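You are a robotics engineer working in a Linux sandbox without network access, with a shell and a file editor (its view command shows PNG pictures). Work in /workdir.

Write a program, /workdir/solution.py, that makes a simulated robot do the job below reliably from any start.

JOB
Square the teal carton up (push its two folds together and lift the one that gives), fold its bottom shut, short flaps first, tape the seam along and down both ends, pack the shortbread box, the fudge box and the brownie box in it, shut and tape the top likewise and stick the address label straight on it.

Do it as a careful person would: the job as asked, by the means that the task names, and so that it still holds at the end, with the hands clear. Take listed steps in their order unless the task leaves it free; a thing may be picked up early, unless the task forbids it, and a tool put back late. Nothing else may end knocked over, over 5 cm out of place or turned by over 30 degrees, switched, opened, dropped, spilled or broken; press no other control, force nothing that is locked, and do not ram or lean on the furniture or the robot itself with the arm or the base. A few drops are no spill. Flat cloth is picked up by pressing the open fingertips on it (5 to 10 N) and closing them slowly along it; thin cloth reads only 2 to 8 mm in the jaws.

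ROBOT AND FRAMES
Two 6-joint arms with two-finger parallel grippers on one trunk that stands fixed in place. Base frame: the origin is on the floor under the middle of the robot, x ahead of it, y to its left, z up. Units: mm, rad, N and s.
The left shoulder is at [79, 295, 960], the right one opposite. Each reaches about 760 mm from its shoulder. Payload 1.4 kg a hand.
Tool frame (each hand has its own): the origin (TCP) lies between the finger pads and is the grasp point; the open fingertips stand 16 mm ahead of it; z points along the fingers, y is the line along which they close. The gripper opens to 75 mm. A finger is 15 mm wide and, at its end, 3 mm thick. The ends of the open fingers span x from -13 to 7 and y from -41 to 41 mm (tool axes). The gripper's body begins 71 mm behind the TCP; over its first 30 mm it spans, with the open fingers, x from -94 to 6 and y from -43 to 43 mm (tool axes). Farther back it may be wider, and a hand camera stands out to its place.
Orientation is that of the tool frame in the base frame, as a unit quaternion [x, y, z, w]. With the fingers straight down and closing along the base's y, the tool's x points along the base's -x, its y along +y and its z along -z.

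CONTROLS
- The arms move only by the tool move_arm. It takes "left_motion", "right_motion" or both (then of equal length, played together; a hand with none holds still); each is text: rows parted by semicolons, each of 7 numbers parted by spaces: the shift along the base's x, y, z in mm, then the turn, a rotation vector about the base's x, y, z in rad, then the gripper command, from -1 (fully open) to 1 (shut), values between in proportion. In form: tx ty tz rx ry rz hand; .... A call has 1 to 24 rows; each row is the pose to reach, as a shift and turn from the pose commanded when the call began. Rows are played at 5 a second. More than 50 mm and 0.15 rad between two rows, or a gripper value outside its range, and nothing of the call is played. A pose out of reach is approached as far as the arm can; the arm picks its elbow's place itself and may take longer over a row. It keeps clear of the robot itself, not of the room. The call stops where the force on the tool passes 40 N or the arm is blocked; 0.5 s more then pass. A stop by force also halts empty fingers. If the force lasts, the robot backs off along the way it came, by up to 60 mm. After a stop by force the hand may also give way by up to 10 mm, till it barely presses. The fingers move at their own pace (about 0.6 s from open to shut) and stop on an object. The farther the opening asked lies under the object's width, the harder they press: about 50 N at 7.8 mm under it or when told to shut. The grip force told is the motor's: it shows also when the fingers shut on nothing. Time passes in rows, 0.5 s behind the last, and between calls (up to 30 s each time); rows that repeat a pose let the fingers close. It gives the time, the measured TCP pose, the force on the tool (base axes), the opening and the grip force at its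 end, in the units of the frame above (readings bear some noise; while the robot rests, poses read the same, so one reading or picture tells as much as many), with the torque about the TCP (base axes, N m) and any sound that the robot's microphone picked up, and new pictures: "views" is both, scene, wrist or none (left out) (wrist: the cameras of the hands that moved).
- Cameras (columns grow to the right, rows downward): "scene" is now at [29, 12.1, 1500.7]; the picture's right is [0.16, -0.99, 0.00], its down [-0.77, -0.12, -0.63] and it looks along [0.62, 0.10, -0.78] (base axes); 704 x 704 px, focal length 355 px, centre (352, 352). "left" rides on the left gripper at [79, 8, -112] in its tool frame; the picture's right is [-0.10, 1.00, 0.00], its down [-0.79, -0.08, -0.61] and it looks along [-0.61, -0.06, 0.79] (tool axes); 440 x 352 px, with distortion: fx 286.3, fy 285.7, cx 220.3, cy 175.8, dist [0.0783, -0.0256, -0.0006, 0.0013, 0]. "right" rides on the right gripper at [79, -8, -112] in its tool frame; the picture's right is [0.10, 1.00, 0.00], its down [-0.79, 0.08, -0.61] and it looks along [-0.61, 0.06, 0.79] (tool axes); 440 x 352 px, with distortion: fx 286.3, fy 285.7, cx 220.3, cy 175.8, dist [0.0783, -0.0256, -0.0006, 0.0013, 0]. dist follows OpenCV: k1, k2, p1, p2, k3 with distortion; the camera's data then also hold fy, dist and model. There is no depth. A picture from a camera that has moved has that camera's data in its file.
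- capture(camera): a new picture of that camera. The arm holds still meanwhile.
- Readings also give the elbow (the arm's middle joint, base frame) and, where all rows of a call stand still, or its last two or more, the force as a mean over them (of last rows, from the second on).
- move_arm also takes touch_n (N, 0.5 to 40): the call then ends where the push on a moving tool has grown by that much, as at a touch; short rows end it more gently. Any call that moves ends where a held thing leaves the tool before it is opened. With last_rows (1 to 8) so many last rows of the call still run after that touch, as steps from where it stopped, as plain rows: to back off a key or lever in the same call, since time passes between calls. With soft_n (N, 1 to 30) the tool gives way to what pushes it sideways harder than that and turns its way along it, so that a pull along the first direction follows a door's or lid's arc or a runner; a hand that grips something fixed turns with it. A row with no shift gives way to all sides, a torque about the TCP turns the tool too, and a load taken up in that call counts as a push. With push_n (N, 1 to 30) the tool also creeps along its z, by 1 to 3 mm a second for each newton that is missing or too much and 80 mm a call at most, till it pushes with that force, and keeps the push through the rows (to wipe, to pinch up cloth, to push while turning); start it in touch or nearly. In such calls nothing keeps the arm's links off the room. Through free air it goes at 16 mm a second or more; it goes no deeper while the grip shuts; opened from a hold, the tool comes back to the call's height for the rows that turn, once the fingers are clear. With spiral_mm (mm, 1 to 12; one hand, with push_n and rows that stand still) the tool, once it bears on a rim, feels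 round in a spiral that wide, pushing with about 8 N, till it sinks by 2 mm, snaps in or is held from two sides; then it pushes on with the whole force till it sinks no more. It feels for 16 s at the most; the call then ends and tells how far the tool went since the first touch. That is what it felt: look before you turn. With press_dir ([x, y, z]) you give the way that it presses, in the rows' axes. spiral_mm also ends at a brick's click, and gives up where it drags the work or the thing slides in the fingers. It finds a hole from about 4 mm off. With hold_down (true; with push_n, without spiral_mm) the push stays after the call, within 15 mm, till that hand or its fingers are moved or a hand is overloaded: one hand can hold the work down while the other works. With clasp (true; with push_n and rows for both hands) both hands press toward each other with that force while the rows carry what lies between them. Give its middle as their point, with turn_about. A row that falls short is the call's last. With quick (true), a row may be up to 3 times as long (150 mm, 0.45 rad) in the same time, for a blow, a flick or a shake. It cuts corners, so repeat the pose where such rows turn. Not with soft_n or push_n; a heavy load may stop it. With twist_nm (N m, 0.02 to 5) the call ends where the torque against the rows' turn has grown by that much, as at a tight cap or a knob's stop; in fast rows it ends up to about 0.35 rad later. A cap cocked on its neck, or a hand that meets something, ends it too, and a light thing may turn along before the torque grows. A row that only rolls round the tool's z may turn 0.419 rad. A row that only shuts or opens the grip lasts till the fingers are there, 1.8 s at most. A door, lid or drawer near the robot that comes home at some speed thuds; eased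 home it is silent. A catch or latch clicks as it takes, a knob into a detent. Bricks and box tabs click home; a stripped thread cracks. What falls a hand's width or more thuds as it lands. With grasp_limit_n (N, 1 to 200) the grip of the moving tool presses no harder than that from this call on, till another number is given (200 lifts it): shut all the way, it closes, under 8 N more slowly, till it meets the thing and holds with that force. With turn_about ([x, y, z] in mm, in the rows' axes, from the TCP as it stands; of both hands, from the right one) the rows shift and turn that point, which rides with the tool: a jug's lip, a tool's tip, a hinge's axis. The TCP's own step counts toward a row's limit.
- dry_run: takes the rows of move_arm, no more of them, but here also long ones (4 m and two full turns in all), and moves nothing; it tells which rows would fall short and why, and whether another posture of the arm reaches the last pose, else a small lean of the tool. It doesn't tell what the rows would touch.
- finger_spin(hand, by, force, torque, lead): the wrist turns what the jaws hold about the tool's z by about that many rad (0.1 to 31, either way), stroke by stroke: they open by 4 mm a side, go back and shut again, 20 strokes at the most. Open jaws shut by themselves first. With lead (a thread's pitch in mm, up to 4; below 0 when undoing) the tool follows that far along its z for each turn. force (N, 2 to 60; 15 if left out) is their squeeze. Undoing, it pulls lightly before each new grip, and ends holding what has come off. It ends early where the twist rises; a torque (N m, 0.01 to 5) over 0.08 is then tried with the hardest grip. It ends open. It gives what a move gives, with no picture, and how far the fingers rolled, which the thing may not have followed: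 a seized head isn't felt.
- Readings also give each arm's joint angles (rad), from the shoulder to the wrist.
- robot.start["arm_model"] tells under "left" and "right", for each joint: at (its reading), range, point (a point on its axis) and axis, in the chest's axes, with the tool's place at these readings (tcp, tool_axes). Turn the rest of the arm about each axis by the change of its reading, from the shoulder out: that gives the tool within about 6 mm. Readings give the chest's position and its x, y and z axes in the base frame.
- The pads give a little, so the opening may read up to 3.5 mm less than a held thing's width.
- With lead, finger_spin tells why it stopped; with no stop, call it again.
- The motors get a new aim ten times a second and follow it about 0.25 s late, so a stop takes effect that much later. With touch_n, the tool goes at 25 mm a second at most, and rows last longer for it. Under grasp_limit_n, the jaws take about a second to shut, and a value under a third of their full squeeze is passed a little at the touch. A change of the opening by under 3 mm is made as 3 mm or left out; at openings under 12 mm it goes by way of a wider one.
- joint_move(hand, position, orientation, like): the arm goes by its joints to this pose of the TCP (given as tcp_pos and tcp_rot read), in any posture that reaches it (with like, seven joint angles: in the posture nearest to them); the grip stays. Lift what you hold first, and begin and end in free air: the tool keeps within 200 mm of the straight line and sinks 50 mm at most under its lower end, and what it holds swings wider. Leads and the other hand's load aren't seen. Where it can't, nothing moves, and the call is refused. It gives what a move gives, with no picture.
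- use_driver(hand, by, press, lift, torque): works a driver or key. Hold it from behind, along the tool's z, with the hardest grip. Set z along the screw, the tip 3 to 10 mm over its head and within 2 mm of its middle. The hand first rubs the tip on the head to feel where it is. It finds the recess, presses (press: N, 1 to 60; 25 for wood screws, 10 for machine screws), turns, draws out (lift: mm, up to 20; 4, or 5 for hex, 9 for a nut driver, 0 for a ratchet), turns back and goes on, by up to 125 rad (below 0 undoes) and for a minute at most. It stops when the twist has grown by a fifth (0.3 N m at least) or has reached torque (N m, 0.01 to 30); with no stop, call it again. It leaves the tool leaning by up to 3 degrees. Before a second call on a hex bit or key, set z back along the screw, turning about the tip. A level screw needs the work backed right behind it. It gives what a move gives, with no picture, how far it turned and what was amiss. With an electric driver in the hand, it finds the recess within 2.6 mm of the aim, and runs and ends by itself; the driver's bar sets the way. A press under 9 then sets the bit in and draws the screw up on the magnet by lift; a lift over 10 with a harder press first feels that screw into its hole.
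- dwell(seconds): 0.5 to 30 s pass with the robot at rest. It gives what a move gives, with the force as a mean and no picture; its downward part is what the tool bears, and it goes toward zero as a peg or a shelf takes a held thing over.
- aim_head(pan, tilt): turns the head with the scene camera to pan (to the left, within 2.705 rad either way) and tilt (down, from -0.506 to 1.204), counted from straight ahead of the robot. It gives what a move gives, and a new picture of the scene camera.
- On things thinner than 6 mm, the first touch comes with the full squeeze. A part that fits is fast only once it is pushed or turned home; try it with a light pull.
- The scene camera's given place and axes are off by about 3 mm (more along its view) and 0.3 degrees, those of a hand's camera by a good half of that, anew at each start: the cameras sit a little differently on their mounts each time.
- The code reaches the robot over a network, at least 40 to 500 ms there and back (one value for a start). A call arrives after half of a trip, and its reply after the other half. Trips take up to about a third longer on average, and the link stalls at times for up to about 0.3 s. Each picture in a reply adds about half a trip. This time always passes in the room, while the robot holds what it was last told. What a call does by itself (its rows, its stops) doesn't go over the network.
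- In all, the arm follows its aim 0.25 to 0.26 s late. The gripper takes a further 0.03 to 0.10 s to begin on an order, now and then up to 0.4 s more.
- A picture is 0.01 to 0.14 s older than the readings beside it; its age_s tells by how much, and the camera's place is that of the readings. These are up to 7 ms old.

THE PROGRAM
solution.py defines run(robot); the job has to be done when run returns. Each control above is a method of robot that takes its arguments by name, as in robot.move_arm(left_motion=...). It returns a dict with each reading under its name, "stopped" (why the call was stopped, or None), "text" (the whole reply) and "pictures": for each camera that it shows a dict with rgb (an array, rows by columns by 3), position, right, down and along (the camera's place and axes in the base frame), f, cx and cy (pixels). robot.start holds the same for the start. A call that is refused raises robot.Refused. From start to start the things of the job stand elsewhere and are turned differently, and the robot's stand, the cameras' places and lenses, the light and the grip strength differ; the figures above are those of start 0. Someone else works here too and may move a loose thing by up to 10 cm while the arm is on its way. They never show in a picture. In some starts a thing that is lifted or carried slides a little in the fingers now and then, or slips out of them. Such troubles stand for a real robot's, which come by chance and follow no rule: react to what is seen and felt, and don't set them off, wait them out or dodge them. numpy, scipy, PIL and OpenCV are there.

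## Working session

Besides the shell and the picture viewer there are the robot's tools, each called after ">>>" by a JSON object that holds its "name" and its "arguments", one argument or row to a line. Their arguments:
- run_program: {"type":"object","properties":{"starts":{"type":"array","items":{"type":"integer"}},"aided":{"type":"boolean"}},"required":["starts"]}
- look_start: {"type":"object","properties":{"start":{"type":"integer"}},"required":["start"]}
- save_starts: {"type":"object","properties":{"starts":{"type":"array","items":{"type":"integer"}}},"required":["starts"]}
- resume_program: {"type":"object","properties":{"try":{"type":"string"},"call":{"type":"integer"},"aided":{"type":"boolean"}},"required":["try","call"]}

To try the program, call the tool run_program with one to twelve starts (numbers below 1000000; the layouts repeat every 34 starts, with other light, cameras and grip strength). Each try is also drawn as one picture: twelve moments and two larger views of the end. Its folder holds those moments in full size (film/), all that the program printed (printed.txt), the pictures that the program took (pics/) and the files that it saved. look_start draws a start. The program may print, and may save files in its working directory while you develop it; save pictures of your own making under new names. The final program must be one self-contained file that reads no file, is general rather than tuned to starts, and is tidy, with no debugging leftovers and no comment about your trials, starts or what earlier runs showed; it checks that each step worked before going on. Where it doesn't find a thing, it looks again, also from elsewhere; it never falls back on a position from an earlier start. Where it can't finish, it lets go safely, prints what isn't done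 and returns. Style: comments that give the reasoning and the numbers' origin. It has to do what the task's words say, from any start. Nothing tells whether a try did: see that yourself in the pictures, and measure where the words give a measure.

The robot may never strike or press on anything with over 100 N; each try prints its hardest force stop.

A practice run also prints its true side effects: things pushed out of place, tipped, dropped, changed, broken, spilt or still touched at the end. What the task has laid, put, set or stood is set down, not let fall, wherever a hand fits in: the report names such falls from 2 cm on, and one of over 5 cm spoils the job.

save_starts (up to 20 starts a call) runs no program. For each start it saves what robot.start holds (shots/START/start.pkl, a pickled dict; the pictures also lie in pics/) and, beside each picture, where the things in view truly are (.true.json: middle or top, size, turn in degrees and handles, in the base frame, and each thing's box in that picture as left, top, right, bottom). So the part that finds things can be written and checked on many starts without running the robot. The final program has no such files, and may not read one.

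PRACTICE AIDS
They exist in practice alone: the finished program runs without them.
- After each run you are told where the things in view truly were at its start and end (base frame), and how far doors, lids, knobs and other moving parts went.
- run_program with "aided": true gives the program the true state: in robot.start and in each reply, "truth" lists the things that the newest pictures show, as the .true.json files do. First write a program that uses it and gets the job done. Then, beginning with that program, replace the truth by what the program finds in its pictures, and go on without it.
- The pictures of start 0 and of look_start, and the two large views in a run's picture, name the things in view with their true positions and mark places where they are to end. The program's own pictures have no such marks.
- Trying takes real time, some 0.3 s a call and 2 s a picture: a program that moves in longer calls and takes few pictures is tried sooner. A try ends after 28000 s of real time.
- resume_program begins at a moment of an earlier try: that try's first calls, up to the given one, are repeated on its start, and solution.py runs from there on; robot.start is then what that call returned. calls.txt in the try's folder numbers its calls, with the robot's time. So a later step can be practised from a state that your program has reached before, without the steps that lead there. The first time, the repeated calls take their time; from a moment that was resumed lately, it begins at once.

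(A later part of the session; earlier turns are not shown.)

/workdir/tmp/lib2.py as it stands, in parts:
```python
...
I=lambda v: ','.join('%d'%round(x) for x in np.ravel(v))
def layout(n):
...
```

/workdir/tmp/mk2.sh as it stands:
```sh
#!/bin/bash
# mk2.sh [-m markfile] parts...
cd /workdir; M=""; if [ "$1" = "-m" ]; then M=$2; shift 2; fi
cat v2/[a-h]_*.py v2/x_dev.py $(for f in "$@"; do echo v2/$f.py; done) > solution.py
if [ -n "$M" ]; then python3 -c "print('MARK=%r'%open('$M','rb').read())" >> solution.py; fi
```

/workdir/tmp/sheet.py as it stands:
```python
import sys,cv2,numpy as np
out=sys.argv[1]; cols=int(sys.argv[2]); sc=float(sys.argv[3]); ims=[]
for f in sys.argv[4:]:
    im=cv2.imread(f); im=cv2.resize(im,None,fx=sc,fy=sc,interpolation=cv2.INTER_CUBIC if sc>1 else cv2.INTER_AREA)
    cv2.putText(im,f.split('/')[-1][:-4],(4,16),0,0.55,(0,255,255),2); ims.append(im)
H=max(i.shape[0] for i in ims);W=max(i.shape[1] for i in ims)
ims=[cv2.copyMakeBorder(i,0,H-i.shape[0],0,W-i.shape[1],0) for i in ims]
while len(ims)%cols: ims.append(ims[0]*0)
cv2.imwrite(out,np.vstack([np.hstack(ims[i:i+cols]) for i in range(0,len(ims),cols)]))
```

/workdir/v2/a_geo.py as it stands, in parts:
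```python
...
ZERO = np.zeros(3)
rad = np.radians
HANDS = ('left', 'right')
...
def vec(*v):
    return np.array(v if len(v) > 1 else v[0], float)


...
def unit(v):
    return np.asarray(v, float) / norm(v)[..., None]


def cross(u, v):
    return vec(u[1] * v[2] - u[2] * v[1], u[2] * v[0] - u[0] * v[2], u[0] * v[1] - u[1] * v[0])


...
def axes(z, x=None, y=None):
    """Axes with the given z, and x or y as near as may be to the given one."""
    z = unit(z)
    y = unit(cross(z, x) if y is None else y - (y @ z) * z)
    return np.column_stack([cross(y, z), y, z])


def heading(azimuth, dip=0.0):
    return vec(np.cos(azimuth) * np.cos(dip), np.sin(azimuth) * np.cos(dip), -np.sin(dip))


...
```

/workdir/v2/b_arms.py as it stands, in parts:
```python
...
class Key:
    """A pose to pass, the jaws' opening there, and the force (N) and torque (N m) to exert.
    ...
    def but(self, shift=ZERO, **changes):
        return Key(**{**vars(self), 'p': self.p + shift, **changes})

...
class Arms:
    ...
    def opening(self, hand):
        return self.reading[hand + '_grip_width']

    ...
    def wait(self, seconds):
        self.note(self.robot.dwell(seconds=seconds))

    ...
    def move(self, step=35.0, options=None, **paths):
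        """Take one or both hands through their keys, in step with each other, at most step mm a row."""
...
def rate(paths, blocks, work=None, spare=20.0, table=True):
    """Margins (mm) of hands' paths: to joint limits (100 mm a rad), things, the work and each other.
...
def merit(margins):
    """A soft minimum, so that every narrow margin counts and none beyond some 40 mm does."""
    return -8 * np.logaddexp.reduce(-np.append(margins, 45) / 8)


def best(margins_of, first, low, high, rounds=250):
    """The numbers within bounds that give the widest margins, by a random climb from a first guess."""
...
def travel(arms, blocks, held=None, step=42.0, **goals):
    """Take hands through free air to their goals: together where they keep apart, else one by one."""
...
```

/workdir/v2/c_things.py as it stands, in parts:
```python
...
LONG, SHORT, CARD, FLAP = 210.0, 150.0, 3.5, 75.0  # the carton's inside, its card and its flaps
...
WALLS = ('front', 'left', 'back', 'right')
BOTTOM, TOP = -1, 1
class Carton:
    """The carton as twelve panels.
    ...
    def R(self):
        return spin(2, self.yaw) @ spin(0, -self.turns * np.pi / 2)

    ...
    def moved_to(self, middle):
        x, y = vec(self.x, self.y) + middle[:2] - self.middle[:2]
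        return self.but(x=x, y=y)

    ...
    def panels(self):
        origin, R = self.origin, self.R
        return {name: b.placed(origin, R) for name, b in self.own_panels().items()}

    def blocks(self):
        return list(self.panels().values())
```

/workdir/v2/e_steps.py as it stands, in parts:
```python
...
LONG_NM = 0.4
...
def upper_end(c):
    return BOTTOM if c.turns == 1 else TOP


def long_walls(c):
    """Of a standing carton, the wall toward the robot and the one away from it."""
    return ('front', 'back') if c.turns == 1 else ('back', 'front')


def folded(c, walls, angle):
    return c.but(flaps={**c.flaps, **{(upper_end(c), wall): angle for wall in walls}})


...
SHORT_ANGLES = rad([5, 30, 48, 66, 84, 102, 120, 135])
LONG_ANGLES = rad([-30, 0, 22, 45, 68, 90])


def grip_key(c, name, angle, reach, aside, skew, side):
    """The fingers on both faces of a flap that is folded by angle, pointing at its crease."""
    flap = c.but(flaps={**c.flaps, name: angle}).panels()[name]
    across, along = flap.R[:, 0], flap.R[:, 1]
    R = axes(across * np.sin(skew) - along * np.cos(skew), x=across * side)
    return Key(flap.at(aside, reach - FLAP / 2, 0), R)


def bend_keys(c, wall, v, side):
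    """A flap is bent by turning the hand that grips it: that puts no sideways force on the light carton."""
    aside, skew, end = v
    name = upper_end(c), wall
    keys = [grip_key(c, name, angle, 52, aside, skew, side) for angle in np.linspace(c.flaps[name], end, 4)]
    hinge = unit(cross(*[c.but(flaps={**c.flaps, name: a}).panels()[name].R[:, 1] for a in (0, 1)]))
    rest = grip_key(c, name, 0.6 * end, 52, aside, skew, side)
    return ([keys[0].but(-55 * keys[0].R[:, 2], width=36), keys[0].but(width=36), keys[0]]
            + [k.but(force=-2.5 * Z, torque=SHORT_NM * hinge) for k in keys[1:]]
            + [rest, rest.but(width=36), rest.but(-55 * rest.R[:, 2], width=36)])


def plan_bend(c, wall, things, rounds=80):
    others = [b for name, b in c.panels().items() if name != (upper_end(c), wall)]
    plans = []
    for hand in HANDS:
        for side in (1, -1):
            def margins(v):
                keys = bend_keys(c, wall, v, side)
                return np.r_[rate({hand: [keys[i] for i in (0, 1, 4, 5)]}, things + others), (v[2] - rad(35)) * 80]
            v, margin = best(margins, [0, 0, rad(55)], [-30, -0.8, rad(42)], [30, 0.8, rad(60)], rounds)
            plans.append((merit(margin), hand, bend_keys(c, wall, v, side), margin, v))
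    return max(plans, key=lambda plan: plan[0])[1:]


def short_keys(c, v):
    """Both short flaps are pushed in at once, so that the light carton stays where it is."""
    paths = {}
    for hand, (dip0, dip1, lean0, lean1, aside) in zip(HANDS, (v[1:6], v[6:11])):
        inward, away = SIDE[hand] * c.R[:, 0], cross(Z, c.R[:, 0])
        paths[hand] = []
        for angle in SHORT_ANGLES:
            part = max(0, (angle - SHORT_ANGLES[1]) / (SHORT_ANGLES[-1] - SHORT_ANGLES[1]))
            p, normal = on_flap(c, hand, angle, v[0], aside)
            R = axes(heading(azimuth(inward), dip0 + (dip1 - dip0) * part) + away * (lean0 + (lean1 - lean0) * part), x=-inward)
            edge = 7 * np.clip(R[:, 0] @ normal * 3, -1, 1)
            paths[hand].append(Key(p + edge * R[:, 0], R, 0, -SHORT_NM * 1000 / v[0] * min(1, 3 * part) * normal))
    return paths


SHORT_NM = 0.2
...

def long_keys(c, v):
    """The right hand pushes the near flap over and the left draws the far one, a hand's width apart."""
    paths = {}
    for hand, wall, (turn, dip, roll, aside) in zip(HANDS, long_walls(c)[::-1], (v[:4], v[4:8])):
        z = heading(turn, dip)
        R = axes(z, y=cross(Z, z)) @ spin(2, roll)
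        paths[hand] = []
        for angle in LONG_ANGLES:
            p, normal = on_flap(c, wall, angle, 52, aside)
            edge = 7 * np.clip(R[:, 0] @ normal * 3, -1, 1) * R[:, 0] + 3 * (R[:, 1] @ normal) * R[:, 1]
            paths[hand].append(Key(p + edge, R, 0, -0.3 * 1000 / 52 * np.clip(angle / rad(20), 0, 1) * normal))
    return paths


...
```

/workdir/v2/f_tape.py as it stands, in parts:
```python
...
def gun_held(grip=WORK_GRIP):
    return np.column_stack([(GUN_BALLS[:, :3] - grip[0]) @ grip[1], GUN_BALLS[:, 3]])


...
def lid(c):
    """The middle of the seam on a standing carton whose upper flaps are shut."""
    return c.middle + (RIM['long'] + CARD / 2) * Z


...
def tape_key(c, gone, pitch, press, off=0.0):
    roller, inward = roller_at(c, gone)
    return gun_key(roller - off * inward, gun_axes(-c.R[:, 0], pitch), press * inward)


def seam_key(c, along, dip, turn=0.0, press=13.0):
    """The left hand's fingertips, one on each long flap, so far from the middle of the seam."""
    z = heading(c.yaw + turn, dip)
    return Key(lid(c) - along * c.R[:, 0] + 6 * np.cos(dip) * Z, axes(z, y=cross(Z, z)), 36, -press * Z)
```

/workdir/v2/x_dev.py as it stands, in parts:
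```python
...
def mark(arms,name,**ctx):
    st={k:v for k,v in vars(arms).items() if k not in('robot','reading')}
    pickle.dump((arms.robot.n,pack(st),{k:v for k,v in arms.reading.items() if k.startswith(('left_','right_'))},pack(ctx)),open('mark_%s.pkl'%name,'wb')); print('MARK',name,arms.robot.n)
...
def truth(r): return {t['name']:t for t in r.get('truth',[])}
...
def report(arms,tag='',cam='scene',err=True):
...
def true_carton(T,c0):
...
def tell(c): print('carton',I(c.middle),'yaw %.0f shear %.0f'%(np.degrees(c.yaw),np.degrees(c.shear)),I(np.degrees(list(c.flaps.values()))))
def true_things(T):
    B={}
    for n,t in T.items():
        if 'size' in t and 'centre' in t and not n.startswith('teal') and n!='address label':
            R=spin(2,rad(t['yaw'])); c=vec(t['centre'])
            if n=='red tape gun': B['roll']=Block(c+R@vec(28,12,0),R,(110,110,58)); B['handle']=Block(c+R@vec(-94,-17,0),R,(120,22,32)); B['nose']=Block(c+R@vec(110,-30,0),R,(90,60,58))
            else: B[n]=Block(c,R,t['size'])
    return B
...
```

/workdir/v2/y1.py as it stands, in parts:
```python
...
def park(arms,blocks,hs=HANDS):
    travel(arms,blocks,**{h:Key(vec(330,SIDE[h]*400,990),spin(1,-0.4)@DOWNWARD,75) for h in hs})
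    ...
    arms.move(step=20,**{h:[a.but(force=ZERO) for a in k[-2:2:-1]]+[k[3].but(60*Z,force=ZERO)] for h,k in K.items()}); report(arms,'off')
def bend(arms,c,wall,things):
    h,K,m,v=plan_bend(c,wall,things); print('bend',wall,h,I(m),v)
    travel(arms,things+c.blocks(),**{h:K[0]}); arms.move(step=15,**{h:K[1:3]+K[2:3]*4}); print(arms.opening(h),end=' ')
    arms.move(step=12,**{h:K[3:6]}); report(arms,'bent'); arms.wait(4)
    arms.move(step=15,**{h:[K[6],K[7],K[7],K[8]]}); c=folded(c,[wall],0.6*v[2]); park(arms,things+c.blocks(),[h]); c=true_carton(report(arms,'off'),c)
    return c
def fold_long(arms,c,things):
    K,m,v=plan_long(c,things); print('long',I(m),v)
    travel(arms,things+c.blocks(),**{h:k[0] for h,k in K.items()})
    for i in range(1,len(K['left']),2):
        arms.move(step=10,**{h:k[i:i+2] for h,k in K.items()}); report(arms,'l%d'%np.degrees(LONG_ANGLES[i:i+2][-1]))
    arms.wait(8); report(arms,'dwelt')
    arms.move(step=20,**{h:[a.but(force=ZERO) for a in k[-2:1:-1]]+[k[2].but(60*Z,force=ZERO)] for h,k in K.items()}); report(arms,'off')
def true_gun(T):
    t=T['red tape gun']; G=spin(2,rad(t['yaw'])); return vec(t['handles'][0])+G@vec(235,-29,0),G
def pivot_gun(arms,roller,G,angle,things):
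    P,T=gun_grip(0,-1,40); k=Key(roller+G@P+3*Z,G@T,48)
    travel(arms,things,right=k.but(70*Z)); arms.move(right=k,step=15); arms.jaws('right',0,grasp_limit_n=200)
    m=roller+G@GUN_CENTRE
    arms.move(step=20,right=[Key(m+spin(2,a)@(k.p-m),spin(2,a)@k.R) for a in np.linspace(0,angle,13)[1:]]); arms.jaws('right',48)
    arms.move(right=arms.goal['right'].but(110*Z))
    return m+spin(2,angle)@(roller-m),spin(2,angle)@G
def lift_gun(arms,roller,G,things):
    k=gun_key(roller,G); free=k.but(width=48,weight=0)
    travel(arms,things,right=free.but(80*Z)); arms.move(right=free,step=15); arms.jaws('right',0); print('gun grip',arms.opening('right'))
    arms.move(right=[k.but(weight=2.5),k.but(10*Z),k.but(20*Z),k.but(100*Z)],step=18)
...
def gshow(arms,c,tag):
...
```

View /workdir/tmp/s.png

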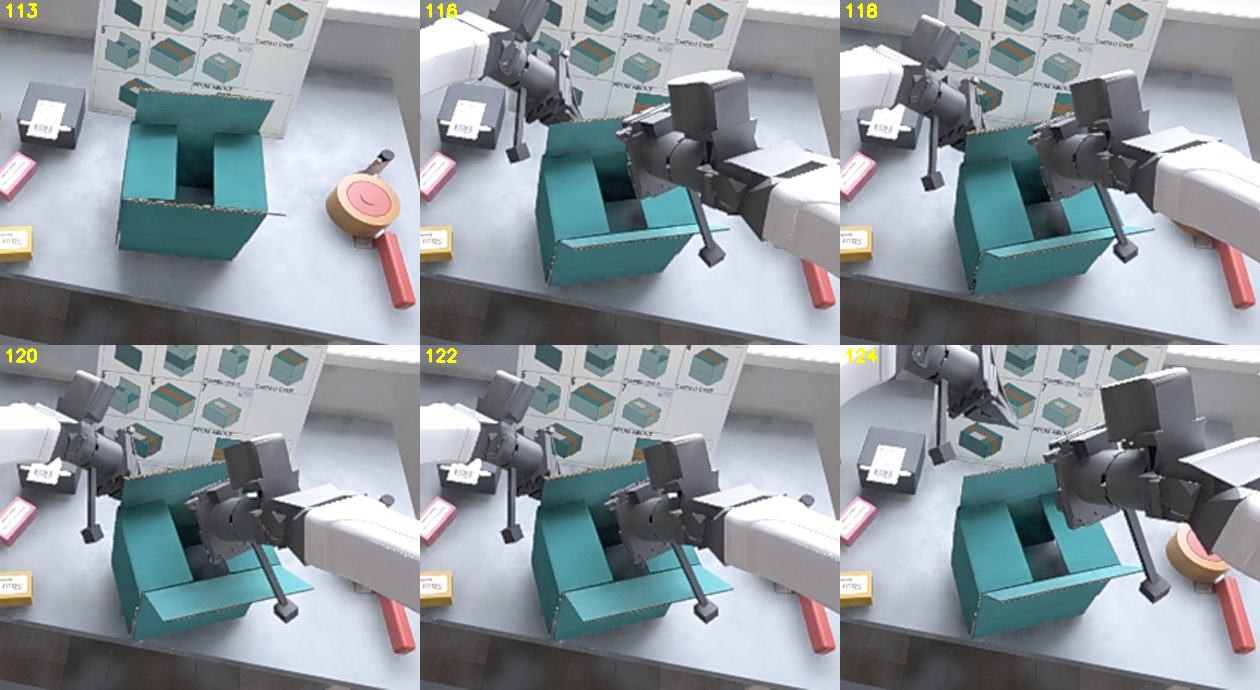

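```bash
cd /workdir; python3 - <<'E'
s=open('v2/e_steps.py').read()
a=s.index('def bend_keys'); b=s.index('def short_keys')
s=s[:a]+'''def bend_keys(c, wall, v, side):
    """A flap is bent by turning the hand that grips it: that puts no sideways force on the light carton."""
    aside, skew, end = v
    name, short = (upper_end(c), wall), wall in HANDS
    keys = [grip_key(c, name, angle, 52, aside, skew, side) for angle in np.linspace(c.flaps[name], end, 6)]
    hinge = unit(cross(*[c.but(flaps={**c.flaps, name: a}).panels()[name].R[:, 1] for a in (0, 1)]))
    rest = grip_key(c, name, 0.58 * end, 52, aside, skew, side)
    # Enough weight is put on the wall below for the crease's torque not to tip the carton.
    down, wall_top = -(2.5 if short else 5) * Z, c.panels()[wall].middle
    torque = (SHORT_NM if short else LONG_NM) * hinge
    return ([keys[0].but(-55 * keys[0].R[:, 2], width=40), keys[0].but(width=40), keys[0]]
            + [k.but(force=down, torque=torque + (not short) * cross(wall_top - k.p, down) / 1000) for k in keys[1:]]
            + [rest, rest.but(width=30), rest.but(-55 * rest.R[:, 2], width=30)])


def plan_bend(c, wall, things, rounds=80):
    others = [b for name, b in c.panels().items() if name != (upper_end(c), wall)]
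    if wall in HANDS:
        ranges = [([0, 0, rad(55)], [-30, -0.8, rad(42)], [30, 0.8, rad(60)])]
    else:  # a long flap is taken by a corner, so that the hand stays beyond the carton's end
        ranges = [([81 * s, -1.1 * s, rad(76)], [81 * s, min(-0.7 * s, -1.6 * s), rad(73)], [81 * s, max(-0.7 * s, -1.6 * s), rad(77)]) for s in (1, -1)]
    plans = []
    for hand in HANDS:
        for side in (1, -1):
            for bounds in ranges:
                def margins(v):
                    keys = bend_keys(c, wall, v, side)
                    return np.r_[rate({hand: [keys[i] for i in (0, 1, 5, 7)]}, things, lambda i: others, 30), (v[2] - rad(35)) * 80]
                if margins(bounds[0])[0] > -60:
                    v, margin = best(margins, *bounds, rounds)
                    plans.append((merit(margin), hand, bend_keys(c, wall, v, side), margin, v))
    return max(plans, key=lambda plan: plan[0])[1:]


'''+s[b:]
a=s.index('def long_keys')
s=s[:a].rstrip()+'\n'
s=s.replace("LONG_ANGLES = rad([-30, 0, 22, 45, 68, 90])\n","")
open('v2/e_steps.py','w').write(s)
s=open('v2/y1.py').read()
a=s.index('def fold_long'); b=s.index('def true_gun')
s=s[:a]+s[b:]
a=s.index('def bend('); b=s.index('def true_gun')
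s=s[:a]+'''def bend(arms,c,wall,things):
    h,K,m,v=plan_bend(c,wall,things); print('bend',wall,h,I(m),v)
    travel(arms,things+c.blocks(),**{h:K[0]}); arms.move(step=15,**{h:K[1:3]+K[2:3]*4},options=dict(grasp_limit_n=45)); print(arms.opening(h),end=' ')
    arms.move(step=12,**{h:K[3:8]}); report(arms,'bent'); arms.wait(4 if wall in HANDS else 9)
    arms.move(step=15,**{h:[K[8],K[9],K[9],K[10]]}); c=folded(c,[wall],0.58*v[2]); park(arms,things+c.blocks(),[h]); c=true_carton(report(arms,'off'),c)
    return c
'''+s[b:]
open('v2/y1.py','w').write(s)
E
cat > tmp/t.py <<'E'
exec(open('/workdir/tmp/lib2.py').read())
C,B=layout(24); things=list(B.values())
for turns in (1,3):
  for yaw in (-85,-65):
    for x,y in((460,-82),(400,-40)):
        c=Carton(0,0,rad(yaw),turns,rad(90)).moved_to(vec(x,y)); c=folded(c,HANDS,rad(88))
        if turns==3: c=c.but(flaps={**c.flaps,**{(BOTTOM,w):rad(90) for w in WALLS}})
        else: c=folded(c,['front'],rad(-31))
        o=[]
        for w in long_walls(c):
            h,K,m,v=plan_bend(c,w,things); o.append('%s %s %s %s'%(w,h,I(m),v)); c=folded(c,[w],rad(44))
        print(turns,yaw,x,y,' | '.join(o))
E
time python3 tmp/t.py
```

```text
1 -85 460 -82 front left 32,53,139,21,92,53 [-81.     1.55   1.27] | back left 34,100,164,23,73,53 [81.   -1.29  1.27]
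1 -85 400 -40 front left 9,9,160,14,92,53 [-81.     1.14   1.27] | back left 21,66,166,21,77,53 [81.   -1.21  1.27]
1 -65 460 -82 front left 42,36,166,23,75,53 [-81.     1.22   1.27] | back left 24,75,166,21,58,53 [81.   -1.22  1.28]
1 -65 400 -40 front left 23,31,162,11,84,59 [-81.     1.08   1.34] | back left 32,51,173,11,66,53 [81.   -0.9   1.27]
3 -85 460 -82 back left 26,32,75,22,97,53 [-81.     1.48   1.28] | front left 9,51,93,21,72,53 [81.   -1.21  1.27]
3 -85 400 -40 back left 14,36,81,22,103,53 [-81.     1.42   1.28] | front right 25,97,77,22,98,53 [-81.     0.95   1.27]
3 -65 460 -82 back left 36,45,93,23,83,53 [-81.     1.22   1.27] | front left 19,27,100,10,63,53 [81.   -0.89  1.27]
3 -65 400 -40 back left 22,14,89,10,92,59 [-81.     1.07   1.34] | front left 18,13,103,6,73,53 [81.   -0.73  1.27]
real	0m11.247s
user	0m11.312s
sys	0m0.060s
```

```bash
cd /workdir; python3 - <<'E'
s=open('v2/f_tape.py').read()
a=s.index('def seam_key')
s=s[:a]+'''def seam_key(c, along, dip, turn=0.0, angle=np.pi / 2, press=14.0):
    """The left hand's fingertips, one on each long flap 60 mm from its crease, so far from the middle of the seam."""
    z = heading(c.yaw + turn, dip)
    p = lid(c) - along * c.R[:, 0] + (60 * np.cos(angle) + 7 * np.cos(dip)) * Z
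    width = min(75, SHORT + CARD - 120 * np.sin(angle))
    return Key(p, axes(z, y=cross(Z, c.R[:, 0])), width, -press * np.sin(angle) * Z)
'''
open('v2/f_tape.py','w').write(s)
E
cat > v2/r4.py <<'E'
def main(arms,ctx):
    things=ctx['things']; c=ctx['c']; c=folded(c,HANDS,rad(88))
    for w in long_walls(c): c=bend(arms,c,w,things)
    T=report(arms,'long'); c=true_carton(T,c); tell(c)
    mark(arms,'long',c=c,things=things)
    B=true_things(T); things=[b for n,b in B.items() if n not in('roll','handle','nose')]
    roller,G=pivot_gun(arms,*true_gun(T),rad(60),things+c.blocks()); park(arms,things+c.blocks(),['right']); T=report(arms,'pivoted')
    K=[seam_key(c,40,rad(55),0,rad(a)) for a in (40,52,64,76,90)]
    travel(arms,things+c.blocks(),left=K[0].but(40*Z,force=ZERO)); arms.move(left=K[0].but(force=ZERO),step=10); report(arms,'on')
    arms.move(left=K[:3],step=8); report(arms,'64'); arms.move(left=K[3:],step=8); c=true_carton(report(arms,'90'),c); tell(c)
    lift_gun(arms,*true_gun(T),things+c.blocks()); gshow(arms,c,'lifted')
    travel(arms,things+c.blocks(),held={'right':gun_held()},right=tape_key(c,-175,rad(70),0,40)); gshow(arms,c,'ready')
    mark(arms,'gun',c=c,things=things)
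E
tmp/mk2.sh -m runs/044_start24/mark_short.pkl y1 r4; python3 tmp/fake2.py 24
```

```text
bend front left 31,55,139,23,93,53 [-81.     1.55   1.27]
3.2 . bent . off bend back left 36,100,164,21,72,53 [81.   -1.27  1.27]
3.2 . bent . off . long carton 462,-82,866 yaw -85 shear 88 42,88,42,88,0,0,0,0
MARK long 104
. pivoted TROUBLE a pose is out of the left arm's reach [996, 1105, 499, 313, 293]

sim 72 s, cpu 2 s
```

>>> {"name": "resume_program", "arguments": {
  "try": "044_start24",
  "call": 84,
  "aided": true
}}

```text
start 24: the program ran to its end; ended at 309 s after 43 calls; force stops 0; side effects: oc carton back bottom is still touched; oc carton front bottom is still touched; oc gun is still touched; picture: runs/046_start24/film.png
truly, at the start (base frame, mm): teal carton middle [475.0, -55.0, 742.0], turned -90.0 degrees; shortbread box middle [335.0, 226.0, 759.0], turned 105.0 degrees; teal carton inside top [430.0, -55.0, 818.0], turned -90.0 degrees; fudge box middle [483.0, 241.0, 756.0], turned 157.0 degrees; brownie box middle [641.0, -105.0, 758.0], turned -86.0 degrees; address label middle [593.0, 195.0, 815.0], turned -90.0 degrees; teal carton back bottom flap middle [386.0, -205.0, 751.0], turned to 0.0 degrees (shut 90.0, open 0.0); teal carton front bottom flap middle [386.0, -55.0, 742.0], turned to 0.0 degrees (shut 90.0, open 0.0); teal carton left bottom flap middle [390.0, -25.0, 748.0], turned to 0.0 degrees (shut 90.0, open 0.0); teal carton back wall middle [475.0, -205.0, 751.0], turned to 178.0 degrees (shut 90.0, open 0.0); swirl lollipop middle [448.0, 408.0, 779.0], turned -90.0 degrees; peppermint stick middle [401.0, 408.0, 772.0], turned 0.0 degrees; teal carton left wall middle [475.0, -25.0, 748.0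], turned to 2.0 degrees (shut 90.0, open 0.0); teal carton back top flap middle [564.0, -205.0, 751.0], turned to 0.0 degrees (shut 90.0, open 0.0); green-dotted tree biscuit middle [555.0, 386.0, 783.0], turned 0.0 degrees; label feeder middle [631.0, 195.0, 777.0], turned -90.0 degrees
truly, at the end (base frame, mm): shortbread box middle [335.0, 226.0, 759.0], turned 105.0 degrees; fudge box middle [483.0, 241.0, 756.0], turned 157.0 degrees; brownie box middle [643.0, -105.0, 758.0], turned -89.0 degrees; address label middle [593.0, 195.0, 815.0], turned -90.0 degrees; red tape gun middle [479.0, -328.0, 991.0], turned 92.0 degrees; label feeder middle [631.0, 195.0, 777.0], turned -90.0 degrees; carton leaflet middle [789.0, -80.0, 873.0], turned -90.0 degrees; red-dotted tree biscuit middle [555.0, 342.0, 779.0], turned 0.0 degrees
truly, parts that move: teal carton back bottom flap turns from 90 (shut) to 0 (open) degrees: 0 at the start, -31.7 to 90 on the way, 90 at the end; teal carton front bottom flap turns from 90 (shut) to 0 (open) degrees: 0 at the start, 0 to 90.4 on the way, 90.4 at the end; teal carton left bottom flap turns from 90 (shut) to 0 (open) degrees: 0 at the start, 0 to 92.3 on the way, 92.1 at the end; teal carton back wall turns from 90 (shut) to 0 (open) degrees: 178 at the start, 87.9 to 178 on the way, 90.8 at the end; teal carton left wall turns from 90 (shut) to 0 (open) degrees: 2 at the start, 2 to 92.1 on the way, 89.2 at the end; teal carton back top flap turns from 90 (shut) to 0 (open) degrees: 0 at the start, -0.2 to 1.5 on the way, -0.2 at the end; teal carton right bottom flap turns from 90 (shut) to 0 (open) degrees: 81.6 at the start, 81.5 to 90.5 on the way, 90.5 at the end; teal carton right wall turns from 90 (shut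) to 0 (open) degrees: 88.2 at the start, 88.1 to 92.1 on the way, 89.2 at the end
bend front left 31,55,139,23,93,53 [-81.     1.55   1.27]
2.8 bent L e-4,0,-5 f0.4,0.2,-4.9 R e-1,0,0 f0.3,-0.0,-0.5 # bbf=74 lbf=92 lw=92 rbf=88 | 533,-73,866 y94 t90
off L e-2,-2,1 f0.1,0.2,-0.1 R e-2,0,0 f0.3,0.0,-0.5 # bbf=43 lbf=92 lw=90 | 537,-73,866 y95 t90
bend back left 36,100,165,23,73,53 [81.   -1.25  1.27]
2.6 bent L e0,0,-4 f1.0,-0.8,-5.5 R e-3,0,-1 f0.4,-0.0,-0.1 # bbf=42 fbf=74 lbf=92 lw=89 rbf=88 | 536,-72,866 y94 t90
off L e-2,-1,0 f-0.2,0.0,0.7 R e-3,0,0 f0.4,0.1,-0.4 # lbf=92 lw=88 | 535,-74,866 y94 t90
long L e-2,-1,0 f-0.2,0.0,0.7 R e-3,0,0 f0.4,0.1,-0.4 # lbf=92 lw=88 | 535,-74,866 y94 t90
carton 459,-77,866 yaw -86 shear 89 43,88,42,92,0,0,0,0
MARK long 104
pivoted L e-1,0,1 f0.0,-0.0,-0.4 R e1,-1,2 f0.3,0.0,-1.2 # bbf=42 lbf=92 lw=88 | 535,-74,866 y94 t90
on L e-1,-3,-1 f-0.7,1.4,1.7 R e1,-1,1 f0.3,0.0,-0.9 # bbf=42 fbf=43 lbf=92 lw=88 rbf=87 | 535,-74,866 y94 t90
64 L e-12,8,-19 f0.2,0.6,-7.8 R e1,-1,1 f0.3,0.0,-0.9 # bbf=75 fbf=81 lbf=92 lw=89 rbf=89 | 533,-71,866 y94 t90
90 L e-11,8,-5 f1.3,-1.3,-12.8 R e1,-1,1 f0.1,0.0,-0.5 # bbf=89 fbf=90 lbf=92 lw=89 rbf=90 | 534,-71,866 y94 t90
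carton 457,-76,866 yaw -86 shear 89 90,90,90,92,1,0,0,0
gun grip 21.8
lifted roller -274,-141,-46 err -1,-2,3 0,-1,0  L e-10,8,-5 f1.2,-1.3,-13.0 R e1,1,0 f-0.0,0.6,5.3 # bbf=90 fbf=90 lbf=92 lw=89 rbf=90 | 535,-71,866 y94 t90
     handle -1,-4,-3 ctr -1,-5,-3
ready roller -161,-6,-42 err 0,-6,6 -1,0,0  L e-10,8,-5 f1.1,-1.2,-12.9 R e4,1,7 f-2.8,-0.5,4.9 # bbf=90 fbf=90 lbf=92 lw=89 rbf=90 | 535,-71,866 y94 t90
     handle 1,4,3 ctr 1,1,3
MARK gun 126
```

```bash
cd /workdir; cat > v2/r5.py <<'E'
def main(arms,ctx):
    things=ctx['things']; c=ctx['c']
    def go(tag,pts,step=8):
        arms.move(right=[tape_key(c,g,rad(p),f,*o) for g,p,f,*o in pts],step=step); T=gshow(arms,c,tag); r=arms.robot.capture(camera='left')
        for n,t in truth(r).items():
            if not n.startswith('teal') and n not in things0: print('   ',{k:v for k,v in t.items() if k not in('box','foot_top_z')})
    things0=set(truth(arms.robot.capture(camera='left')))|{'red tape gun','label feeder','carton leaflet','brownie box'}
    go('wall',[(-175,70,0,0),(-175,70,2,0),(-175,70,3.5,0)])
    go('up',[(-130,75,3.5)])
    go('corner',[(-122,80,3.5),(-116,85,4),(-108,90,5),(-95,95,6)],5)
    go('top',[(-30,110,6)])
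    mark(arms,'top',c=c,things=things)
E
tmp/mk2.sh -m runs/046_start24/mark_gun.pkl y1 r5; python3 tmp/fake2.py 24 | tail -2
```

```text
sim 14 s, cpu 0 s
```

>>> {"name": "resume_program", "arguments": {
  "try": "046_start24",
  "call": 126,
  "aided": true
}}

```text
start 24: the program ran to its end; ended at 323 s after 14 calls; force stops 0; side effects: oc carton back bottom is still touched; oc carton front bottom is still touched; oc gun is still touched; picture: runs/047_start24/film.png
truly, at the start (base frame, mm): teal carton middle [475.0, -55.0, 742.0], turned -90.0 degrees; shortbread box middle [335.0, 226.0, 759.0], turned 105.0 degrees; teal carton inside top [430.0, -55.0, 818.0], turned -90.0 degrees; fudge box middle [483.0, 241.0, 756.0], turned 157.0 degrees; brownie box middle [641.0, -105.0, 758.0], turned -86.0 degrees; address label middle [593.0, 195.0, 815.0], turned -90.0 degrees; teal carton back bottom flap middle [386.0, -205.0, 751.0], turned to 0.0 degrees (shut 90.0, open 0.0); teal carton front bottom flap middle [386.0, -55.0, 742.0], turned to 0.0 degrees (shut 90.0, open 0.0); teal carton left bottom flap middle [390.0, -25.0, 748.0], turned to 0.0 degrees (shut 90.0, open 0.0); teal carton back wall middle [475.0, -205.0, 751.0], turned to 178.0 degrees (shut 90.0, open 0.0); swirl lollipop middle [448.0, 408.0, 779.0], turned -90.0 degrees; peppermint stick middle [401.0, 408.0, 772.0], turned 0.0 degrees; teal carton left wall middle [475.0, -25.0, 748.0], turned to 2.0 degrees (shut 90.0, open 0.0); teal carton back top flap middle [564.0, -205.0, 751.0], turned to 0.0 degrees (shut 90.0, open 0.0); green-dotted tree biscuit middle [555.0, 386.0, 783.0], turned 0.0 degrees; label feeder middle [631.0, 195.0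, 777.0], turned -90.0 degrees
truly, at the end (base frame, mm): teal carton middle [535.0, -71.0, 866.0], turned 94.0 degrees; teal carton inside top [459.0, -77.0, 911.0], turned 94.0 degrees; teal carton right bottom flap middle [453.0, -8.0, 912.0], turned to 91.2 degrees (shut 90.0, open 0.0); teal carton back bottom flap middle [420.0, -78.0, 917.0], turned to 90.4 degrees (shut 90.0, open 0.0); red tape gun middle [462.0, -100.0, 1081.0], turned -71.0 degrees; teal carton front bottom flap middle [497.0, -74.0, 917.0], turned to 90.4 degrees (shut 90.0, open 0.0); teal carton right wall middle [450.0, 31.0, 866.0], turned to 89.2 degrees (shut 90.0, open 0.0); teal carton back wall middle [382.0, -81.0, 866.0], turned to 90.8 degrees (shut 90.0, open 0.0); teal carton left bottom flap middle [464.0, -144.0, 912.0], turned to 92.1 degrees (shut 90.0, open 0.0); teal carton left wall middle [467.0, -183.0, 866.0], turned to 89.2 degrees (shut 90.0, open 0.0); carton leaflet middle [789.0, -80.0, 873.0], turned -90.0 degrees
truly, parts that move: teal carton back bottom flap turns from 90 (shut) to 0 (open) degrees: 0 at the start, -31.7 to 90.4 on the way, 90.4 at the end; teal carton front bottom flap turns from 90 (shut) to 0 (open) degrees: 0 at the start, 0 to 90.4 on the way, 90.4 at the end; teal carton left bottom flap turns from 90 (shut) to 0 (open) degrees: 0 at the start, 0 to 92.3 on the way, 92.1 at the end; teal carton back wall turns from 90 (shut) to 0 (open) degrees: 178 at the start, 87.9 to 178 on the way, 90.8 at the end; teal carton left wall turns from 90 (shut) to 0 (open) degrees: 2 at the start, 2 to 92.1 on the way, 89.2 at the end; teal carton back top flap turns from 90 (shut) to 0 (open) degrees: 0 at the start, -0.3 to 1.5 on the way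, -0.3 at the end; teal carton right bottom flap turns from 90 (shut) to 0 (open) degrees: 81.6 at the start, 81.5 to 91.2 on the way, 91.2 at the end; teal carton right wall turns from 90 (shut) to 0 (open) degrees: 88.2 at the start, 88.1 to 92.1 on the way, 89.2 at the end
wall roller -123,-8,-39 err -3,-8,9 -2,0,0  L e-10,8,-5 f1.1,-1.2,-12.9 R e3,-2,10 f-2.2,4.3,4.3 # bbf=90 fbf=90 lbf=92 lw=89 rbf=90 | 535,-71,866 y94 t90
     handle 2,5,7 ctr 2,4,0
up roller -123,-4,-1 err -3,-4,2 -1,0,-1  L e-10,8,-5 f1.1,-1.2,-12.9 R e1,-2,3 f-3.3,4.3,5.0 # bbf=90 fbf=90 lbf=92 lw=89 rbf=90 | 535,-71,866 y94 t90
     handle 4,5,6 ctr 3,4,0
corner roller -95,-2,14 err 0,-2,2 0,0,-1  L e-10,8,-5 f1.1,-1.2,-12.9 R e0,-1,2 f1.7,0.2,-1.9 # bbf=90 fbf=90 lbf=92 lw=89 rbf=91 | 535,-71,866 y94 t90
     handle 1,0,5 ctr 0,-2,-1
top roller -31,-4,16 err -1,-4,4 -1,0,-1  L e-10,8,-5 f1.0,-1.1,-12.8 R e2,-2,5 f0.2,0.7,-1.9 # bbf=90 fbf=90 lbf=92 lw=89 rbf=91 | 535,-71,866 y94 t90
     handle 1,-4,7 ctr 0,-3,-1
MARK top 139
```

```bash
cd /workdir; python3 tmp/sheet.py tmp/s.png 3 1.0 $(ls runs/047_start24/pics/*_left.png | tail -5); python3 - <<'E'
import cv2,glob
a=cv2.imread('/workdir/tmp/s.png'); f=sorted(glob.glob('/workdir/runs/047_start24/pics/*_scene.png'))[-2]
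a[352:,880:]=cv2.resize(cv2.imread(f)[230:406,310:530],(440,352),interpolation=cv2.INTER_CUBIC); cv2.imwrite('/workdir/tmp/s.png',a)
E
```

```text
(no output)
```

View /workdir/tmp/s.png

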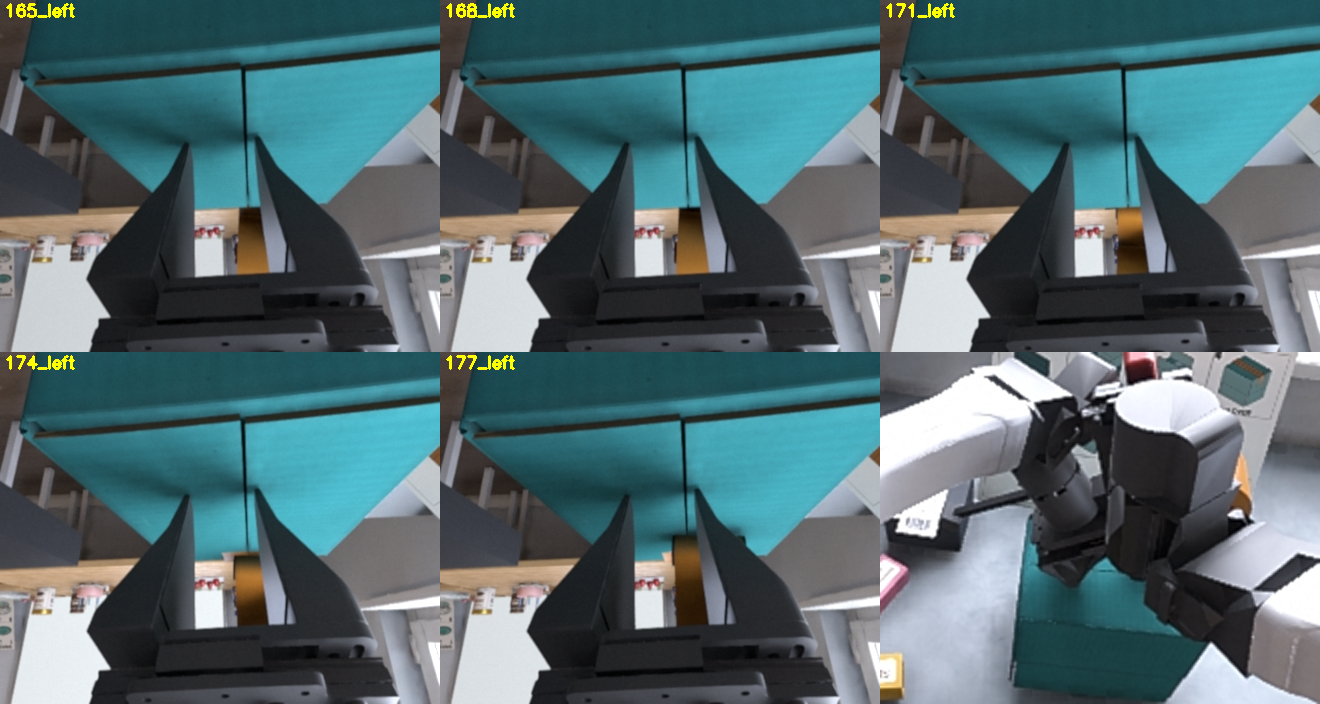

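```bash
cd /workdir; cat > v2/r5.py <<'E'
def main(arms,ctx):
    things=ctx['things']; c=ctx['c']
    def go(tag,pts,step=8,**kw):
        arms.move(right=[tape_key(c,g,rad(p),f,*o) for g,p,f,*o in pts],step=step,**kw); T=gshow(arms,c,tag); r=arms.robot.capture(camera='left')
        for n,t in truth(r).items():
            if 'tape' in n and 'gun' not in n: print('   ',{k:v for k,v in t.items() if k not in('box','foot_top_z')})
    arms.move(left=seam_key(c,90,rad(55),press=12),step=8); go('slid',[(20,100,6)])
    k=arms.goal['left'].but(force=ZERO); arms.move(left=[k,k.but(30*Z)],step=8); report(arms,'left off')
    look=Key(lid(c)+vec(-60,200,60),axes(heading(rad(-75),rad(60)),y=X),75)
    arms.move(left=[k.but(30*Z+80*Y),look]); go('look',[(20,100,6)])
    mark(arms,'free',c=c,things=things)
    go('end',[(100,120,6)])
    go('corner',[(108,120,5),(114,120,4),(120,120,3),(127,120,2),(140,120,1)],5)
    go('down',[(175,120,1)],5)
E
tmp/mk2.sh -m runs/047_start24/mark_top.pkl y1 r5; python3 tmp/fake2.py 24 | tail -3
```

```text
down roller 111,-3,-29 err -10,-3,19 -2,0,-3 .       handle 581,332,60 ctr 479,294,-33

sim 20 s, cpu 0 s
```

>>> {"name": "resume_program", "arguments": {
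  "try": "047_start24",
  "call": 139,
  "aided": true
}}

```text
start 24: the program ran to its end; ended at 336 s after 12 calls; force stops 0; side effects: oc gun is still touched; picture: runs/048_start24/film.png
truly, at the start (base frame, mm): teal carton middle [475.0, -55.0, 742.0], turned -90.0 degrees; shortbread box middle [335.0, 226.0, 759.0], turned 105.0 degrees; teal carton inside top [430.0, -55.0, 818.0], turned -90.0 degrees; fudge box middle [483.0, 241.0, 756.0], turned 157.0 degrees; brownie box middle [641.0, -105.0, 758.0], turned -86.0 degrees; address label middle [593.0, 195.0, 815.0], turned -90.0 degrees; teal carton back bottom flap middle [386.0, -205.0, 751.0], turned to 0.0 degrees (shut 90.0, open 0.0); teal carton front bottom flap middle [386.0, -55.0, 742.0], turned to 0.0 degrees (shut 90.0, open 0.0); teal carton left bottom flap middle [390.0, -25.0, 748.0], turned to 0.0 degrees (shut 90.0, open 0.0); teal carton back wall middle [475.0, -205.0, 751.0], turned to 178.0 degrees (shut 90.0, open 0.0); swirl lollipop middle [448.0, 408.0, 779.0], turned -90.0 degrees; peppermint stick middle [401.0, 408.0, 772.0], turned 0.0 degrees; teal carton left wall middle [475.0, -25.0, 748.0], turned to 2.0 degrees (shut 90.0, open 0.0); teal carton back top flap middle [564.0, -205.0, 751.0], turned to 0.0 degrees (shut 90.0, open 0.0); green-dotted tree biscuit middle [555.0, 386.0, 783.0], turned 0.0 degrees; label feeder middle [631.0, 195.0, 777.0], turned -90.0 degrees
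truly, at the end (base frame, mm): teal carton middle [534.0, -65.0, 866.0], turned 94.0 degrees; teal carton inside top [458.0, -70.0, 911.0], turned 94.0 degrees; brownie box middle [643.0, -105.0, 758.0], turned -89.0 degrees; red tape gun middle [453.0, 8.0, 1081.0], turned -72.0 degrees; teal carton right bottom flap middle [452.0, -1.0, 913.0], turned to 91.0 degrees (shut 90.0, open 0.0); teal carton right wall middle [450.0, 37.0, 866.0], turned to 89.2 degrees (shut 90.0, open 0.0); teal carton back bottom flap middle [419.0, -71.0, 917.0], turned to 90.4 degrees (shut 90.0, open 0.0); teal carton front bottom flap middle [496.0, -68.0, 917.0], turned to 90.4 degrees (shut 90.0, open 0.0); teal carton right top flap middle [450.0, 37.0, 782.0], turned to 0.3 degrees (shut 90.0, open 0.0); teal carton back wall middle [381.0, -74.0, 866.0], turned to 90.8 degrees (shut 90.0, open 0.0); teal carton back top flap middle [381.0, -74.0, 778.0], turned to 0.4 degrees (shut 90.0, open 0.0); teal carton front top flap middle [533.0, -65.0, 778.0], turned to 1.9 degrees (shut 90.0, open 0.0)
truly, parts that move: teal carton back bottom flap turns from 90 (shut) to 0 (open) degrees: 0 at the start, 0 to 90.4 on the way, 90.4 at the end; teal carton front bottom flap turns from 90 (shut) to 0 (open) degrees: 0 at the start, 0 to 90.4 on the way, 90.4 at the end; teal carton left bottom flap turns from 90 (shut) to 0 (open) degrees: 0 at the start, 0 to 92.1 on the way, 92.1 at the end; teal carton back wall turns from 90 (shut) to 0 (open) degrees: 178 at the start, 90.8 to 178 on the way, 90.8 at the end; teal carton left wall turns from 90 (shut) to 0 (open) degrees: 2 at the start, 2 to 89.2 on the way, 89.2 at the end; teal carton back top flap turns from 90 (shut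) to 0 (open) degrees: 0 at the start, -0.3 to 0.4 on the way, 0.4 at the end; teal carton right bottom flap turns from 90 (shut) to 0 (open) degrees: 90.5 at the start, 90.5 to 91.2 on the way, 91 at the end; teal carton right wall turns from 90 (shut) to 0 (open) degrees: 89.2 at the start, 89.2 to 89.2 on the way, 89.2 at the end
slid roller 14,-2,16 err -6,-2,4 0,1,-1  L e-6,-21,-5 f-0.0,4.9,-9.2 R e1,-3,4 f0.6,0.6,-1.7 # bbf=90 fbf=90 lbf=92 lw=89 rbf=91 | 535,-65,866 y94 t90
     handle 2,-2,6 ctr 1,-1,-1
left off L e-1,-2,1 f0.4,0.1,-1.5 R e1,-3,4 f0.6,0.7,-1.6 # bbf=90 fbf=90 lw=89 rbf=91 | 535,-65,866 y94 t90
look roller 14,-2,16 err -6,-2,4 0,1,-1  L e0,1,-2 f-0.5,0.4,1.0 R e1,-3,4 f0.6,0.6,-1.6 # bbf=90 fbf=90 lw=89 rbf=91 | 535,-65,866 y94 t90
     handle 1,-3,6 ctr 0,-2,-1
MARK free 149
TROUBLE right hand out of reach, approached as far as the arm can: row 13 (row 13: the arm would meet the other arm; short by 10.0 mm and 0.017 rad) [996, 1108, 1100, 316, 344]
```

```bash
cd /workdir; python3 tmp/sheet.py tmp/s.png 2 1.4 $(ls runs/048_start24/pics/*_left.png | tail -2)
```

```text
(no output)
```

View /workdir/tmp/s.png

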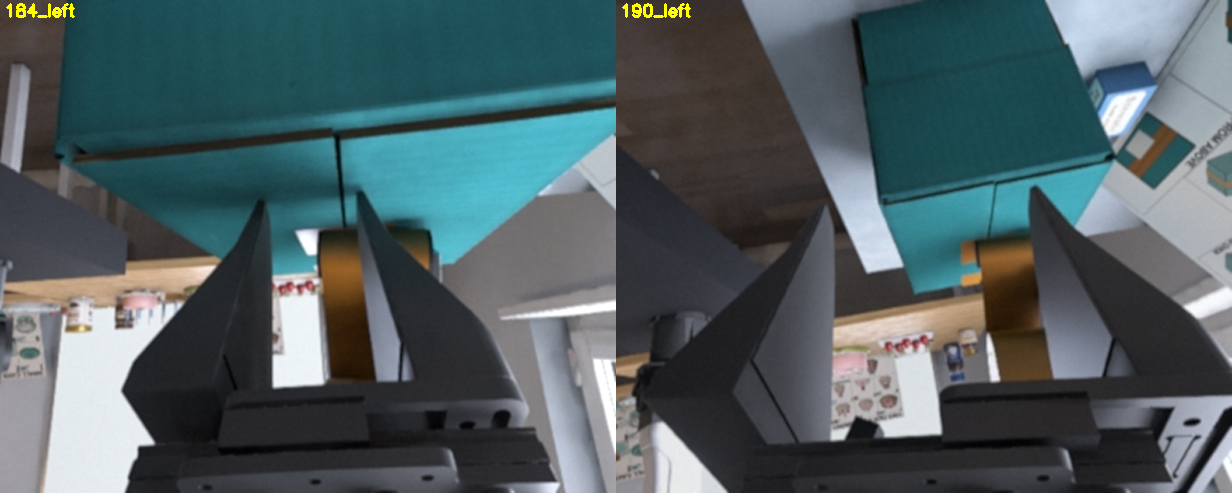

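```bash
cd /workdir; cat > v2/r5.py <<'E'
def main(arms,ctx):
    things=ctx['things']; c=ctx['c'].but(); c.y+=6
    def go(tag,pts,step=8,**kw):
        arms.move(right=[tape_key(c,g,rad(p),f,*o) for g,p,f,*o in pts],step=step,**kw); print([l for l in arms.reading['text'].splitlines() if 'ound' in l or 'ear' in l]); T=gshow(arms,c,tag); r=arms.robot.capture(camera='left')
        for n,t in truth(r).items():
            if 'tape' in n and 'gun' not in n: print('   ',{k:v for k,v in t.items() if k not in('box','foot_top_z')})
    look=Key(lid(c)+vec(-40,290,-10),axes(heading(rad(-70),rad(55)),y=X),75)
    arms.move(left=[look])
    go('end',[(100,110,6)])
    mark(arms,'end',c=c,things=things)
    go('corner',[(108,115,5),(114,120,4),(120,120,3),(127,120,2),(140,120,1)],5)
    go('down',[(175,120,1)],5)
    mark(arms,'down',c=c,things=things)
    go('tilt',[(175,100,1)],5)
    go('tilt',[(175,80,0,15)],5)
    k=arms.goal['right']; arms.move(right=k.but(40*Y+100*Z),step=10); gshow(arms,c,'away'); arms.robot.capture(camera='left')
    arms.move(right=k.but(-300*Y+100*Z),step=25); gshow(arms,c,'away'); arms.robot.capture(camera='left')
E
tmp/mk2.sh -m runs/048_start24/mark_free.pkl y1 r5; python3 tmp/fake2.py 24 | tail -3
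```

```text
away roller -169,-6,97 err -5,-29,45 -9,2,0 .       handle 434,210,119 ctr 356,179,26

sim 29 s, cpu 0 s
```

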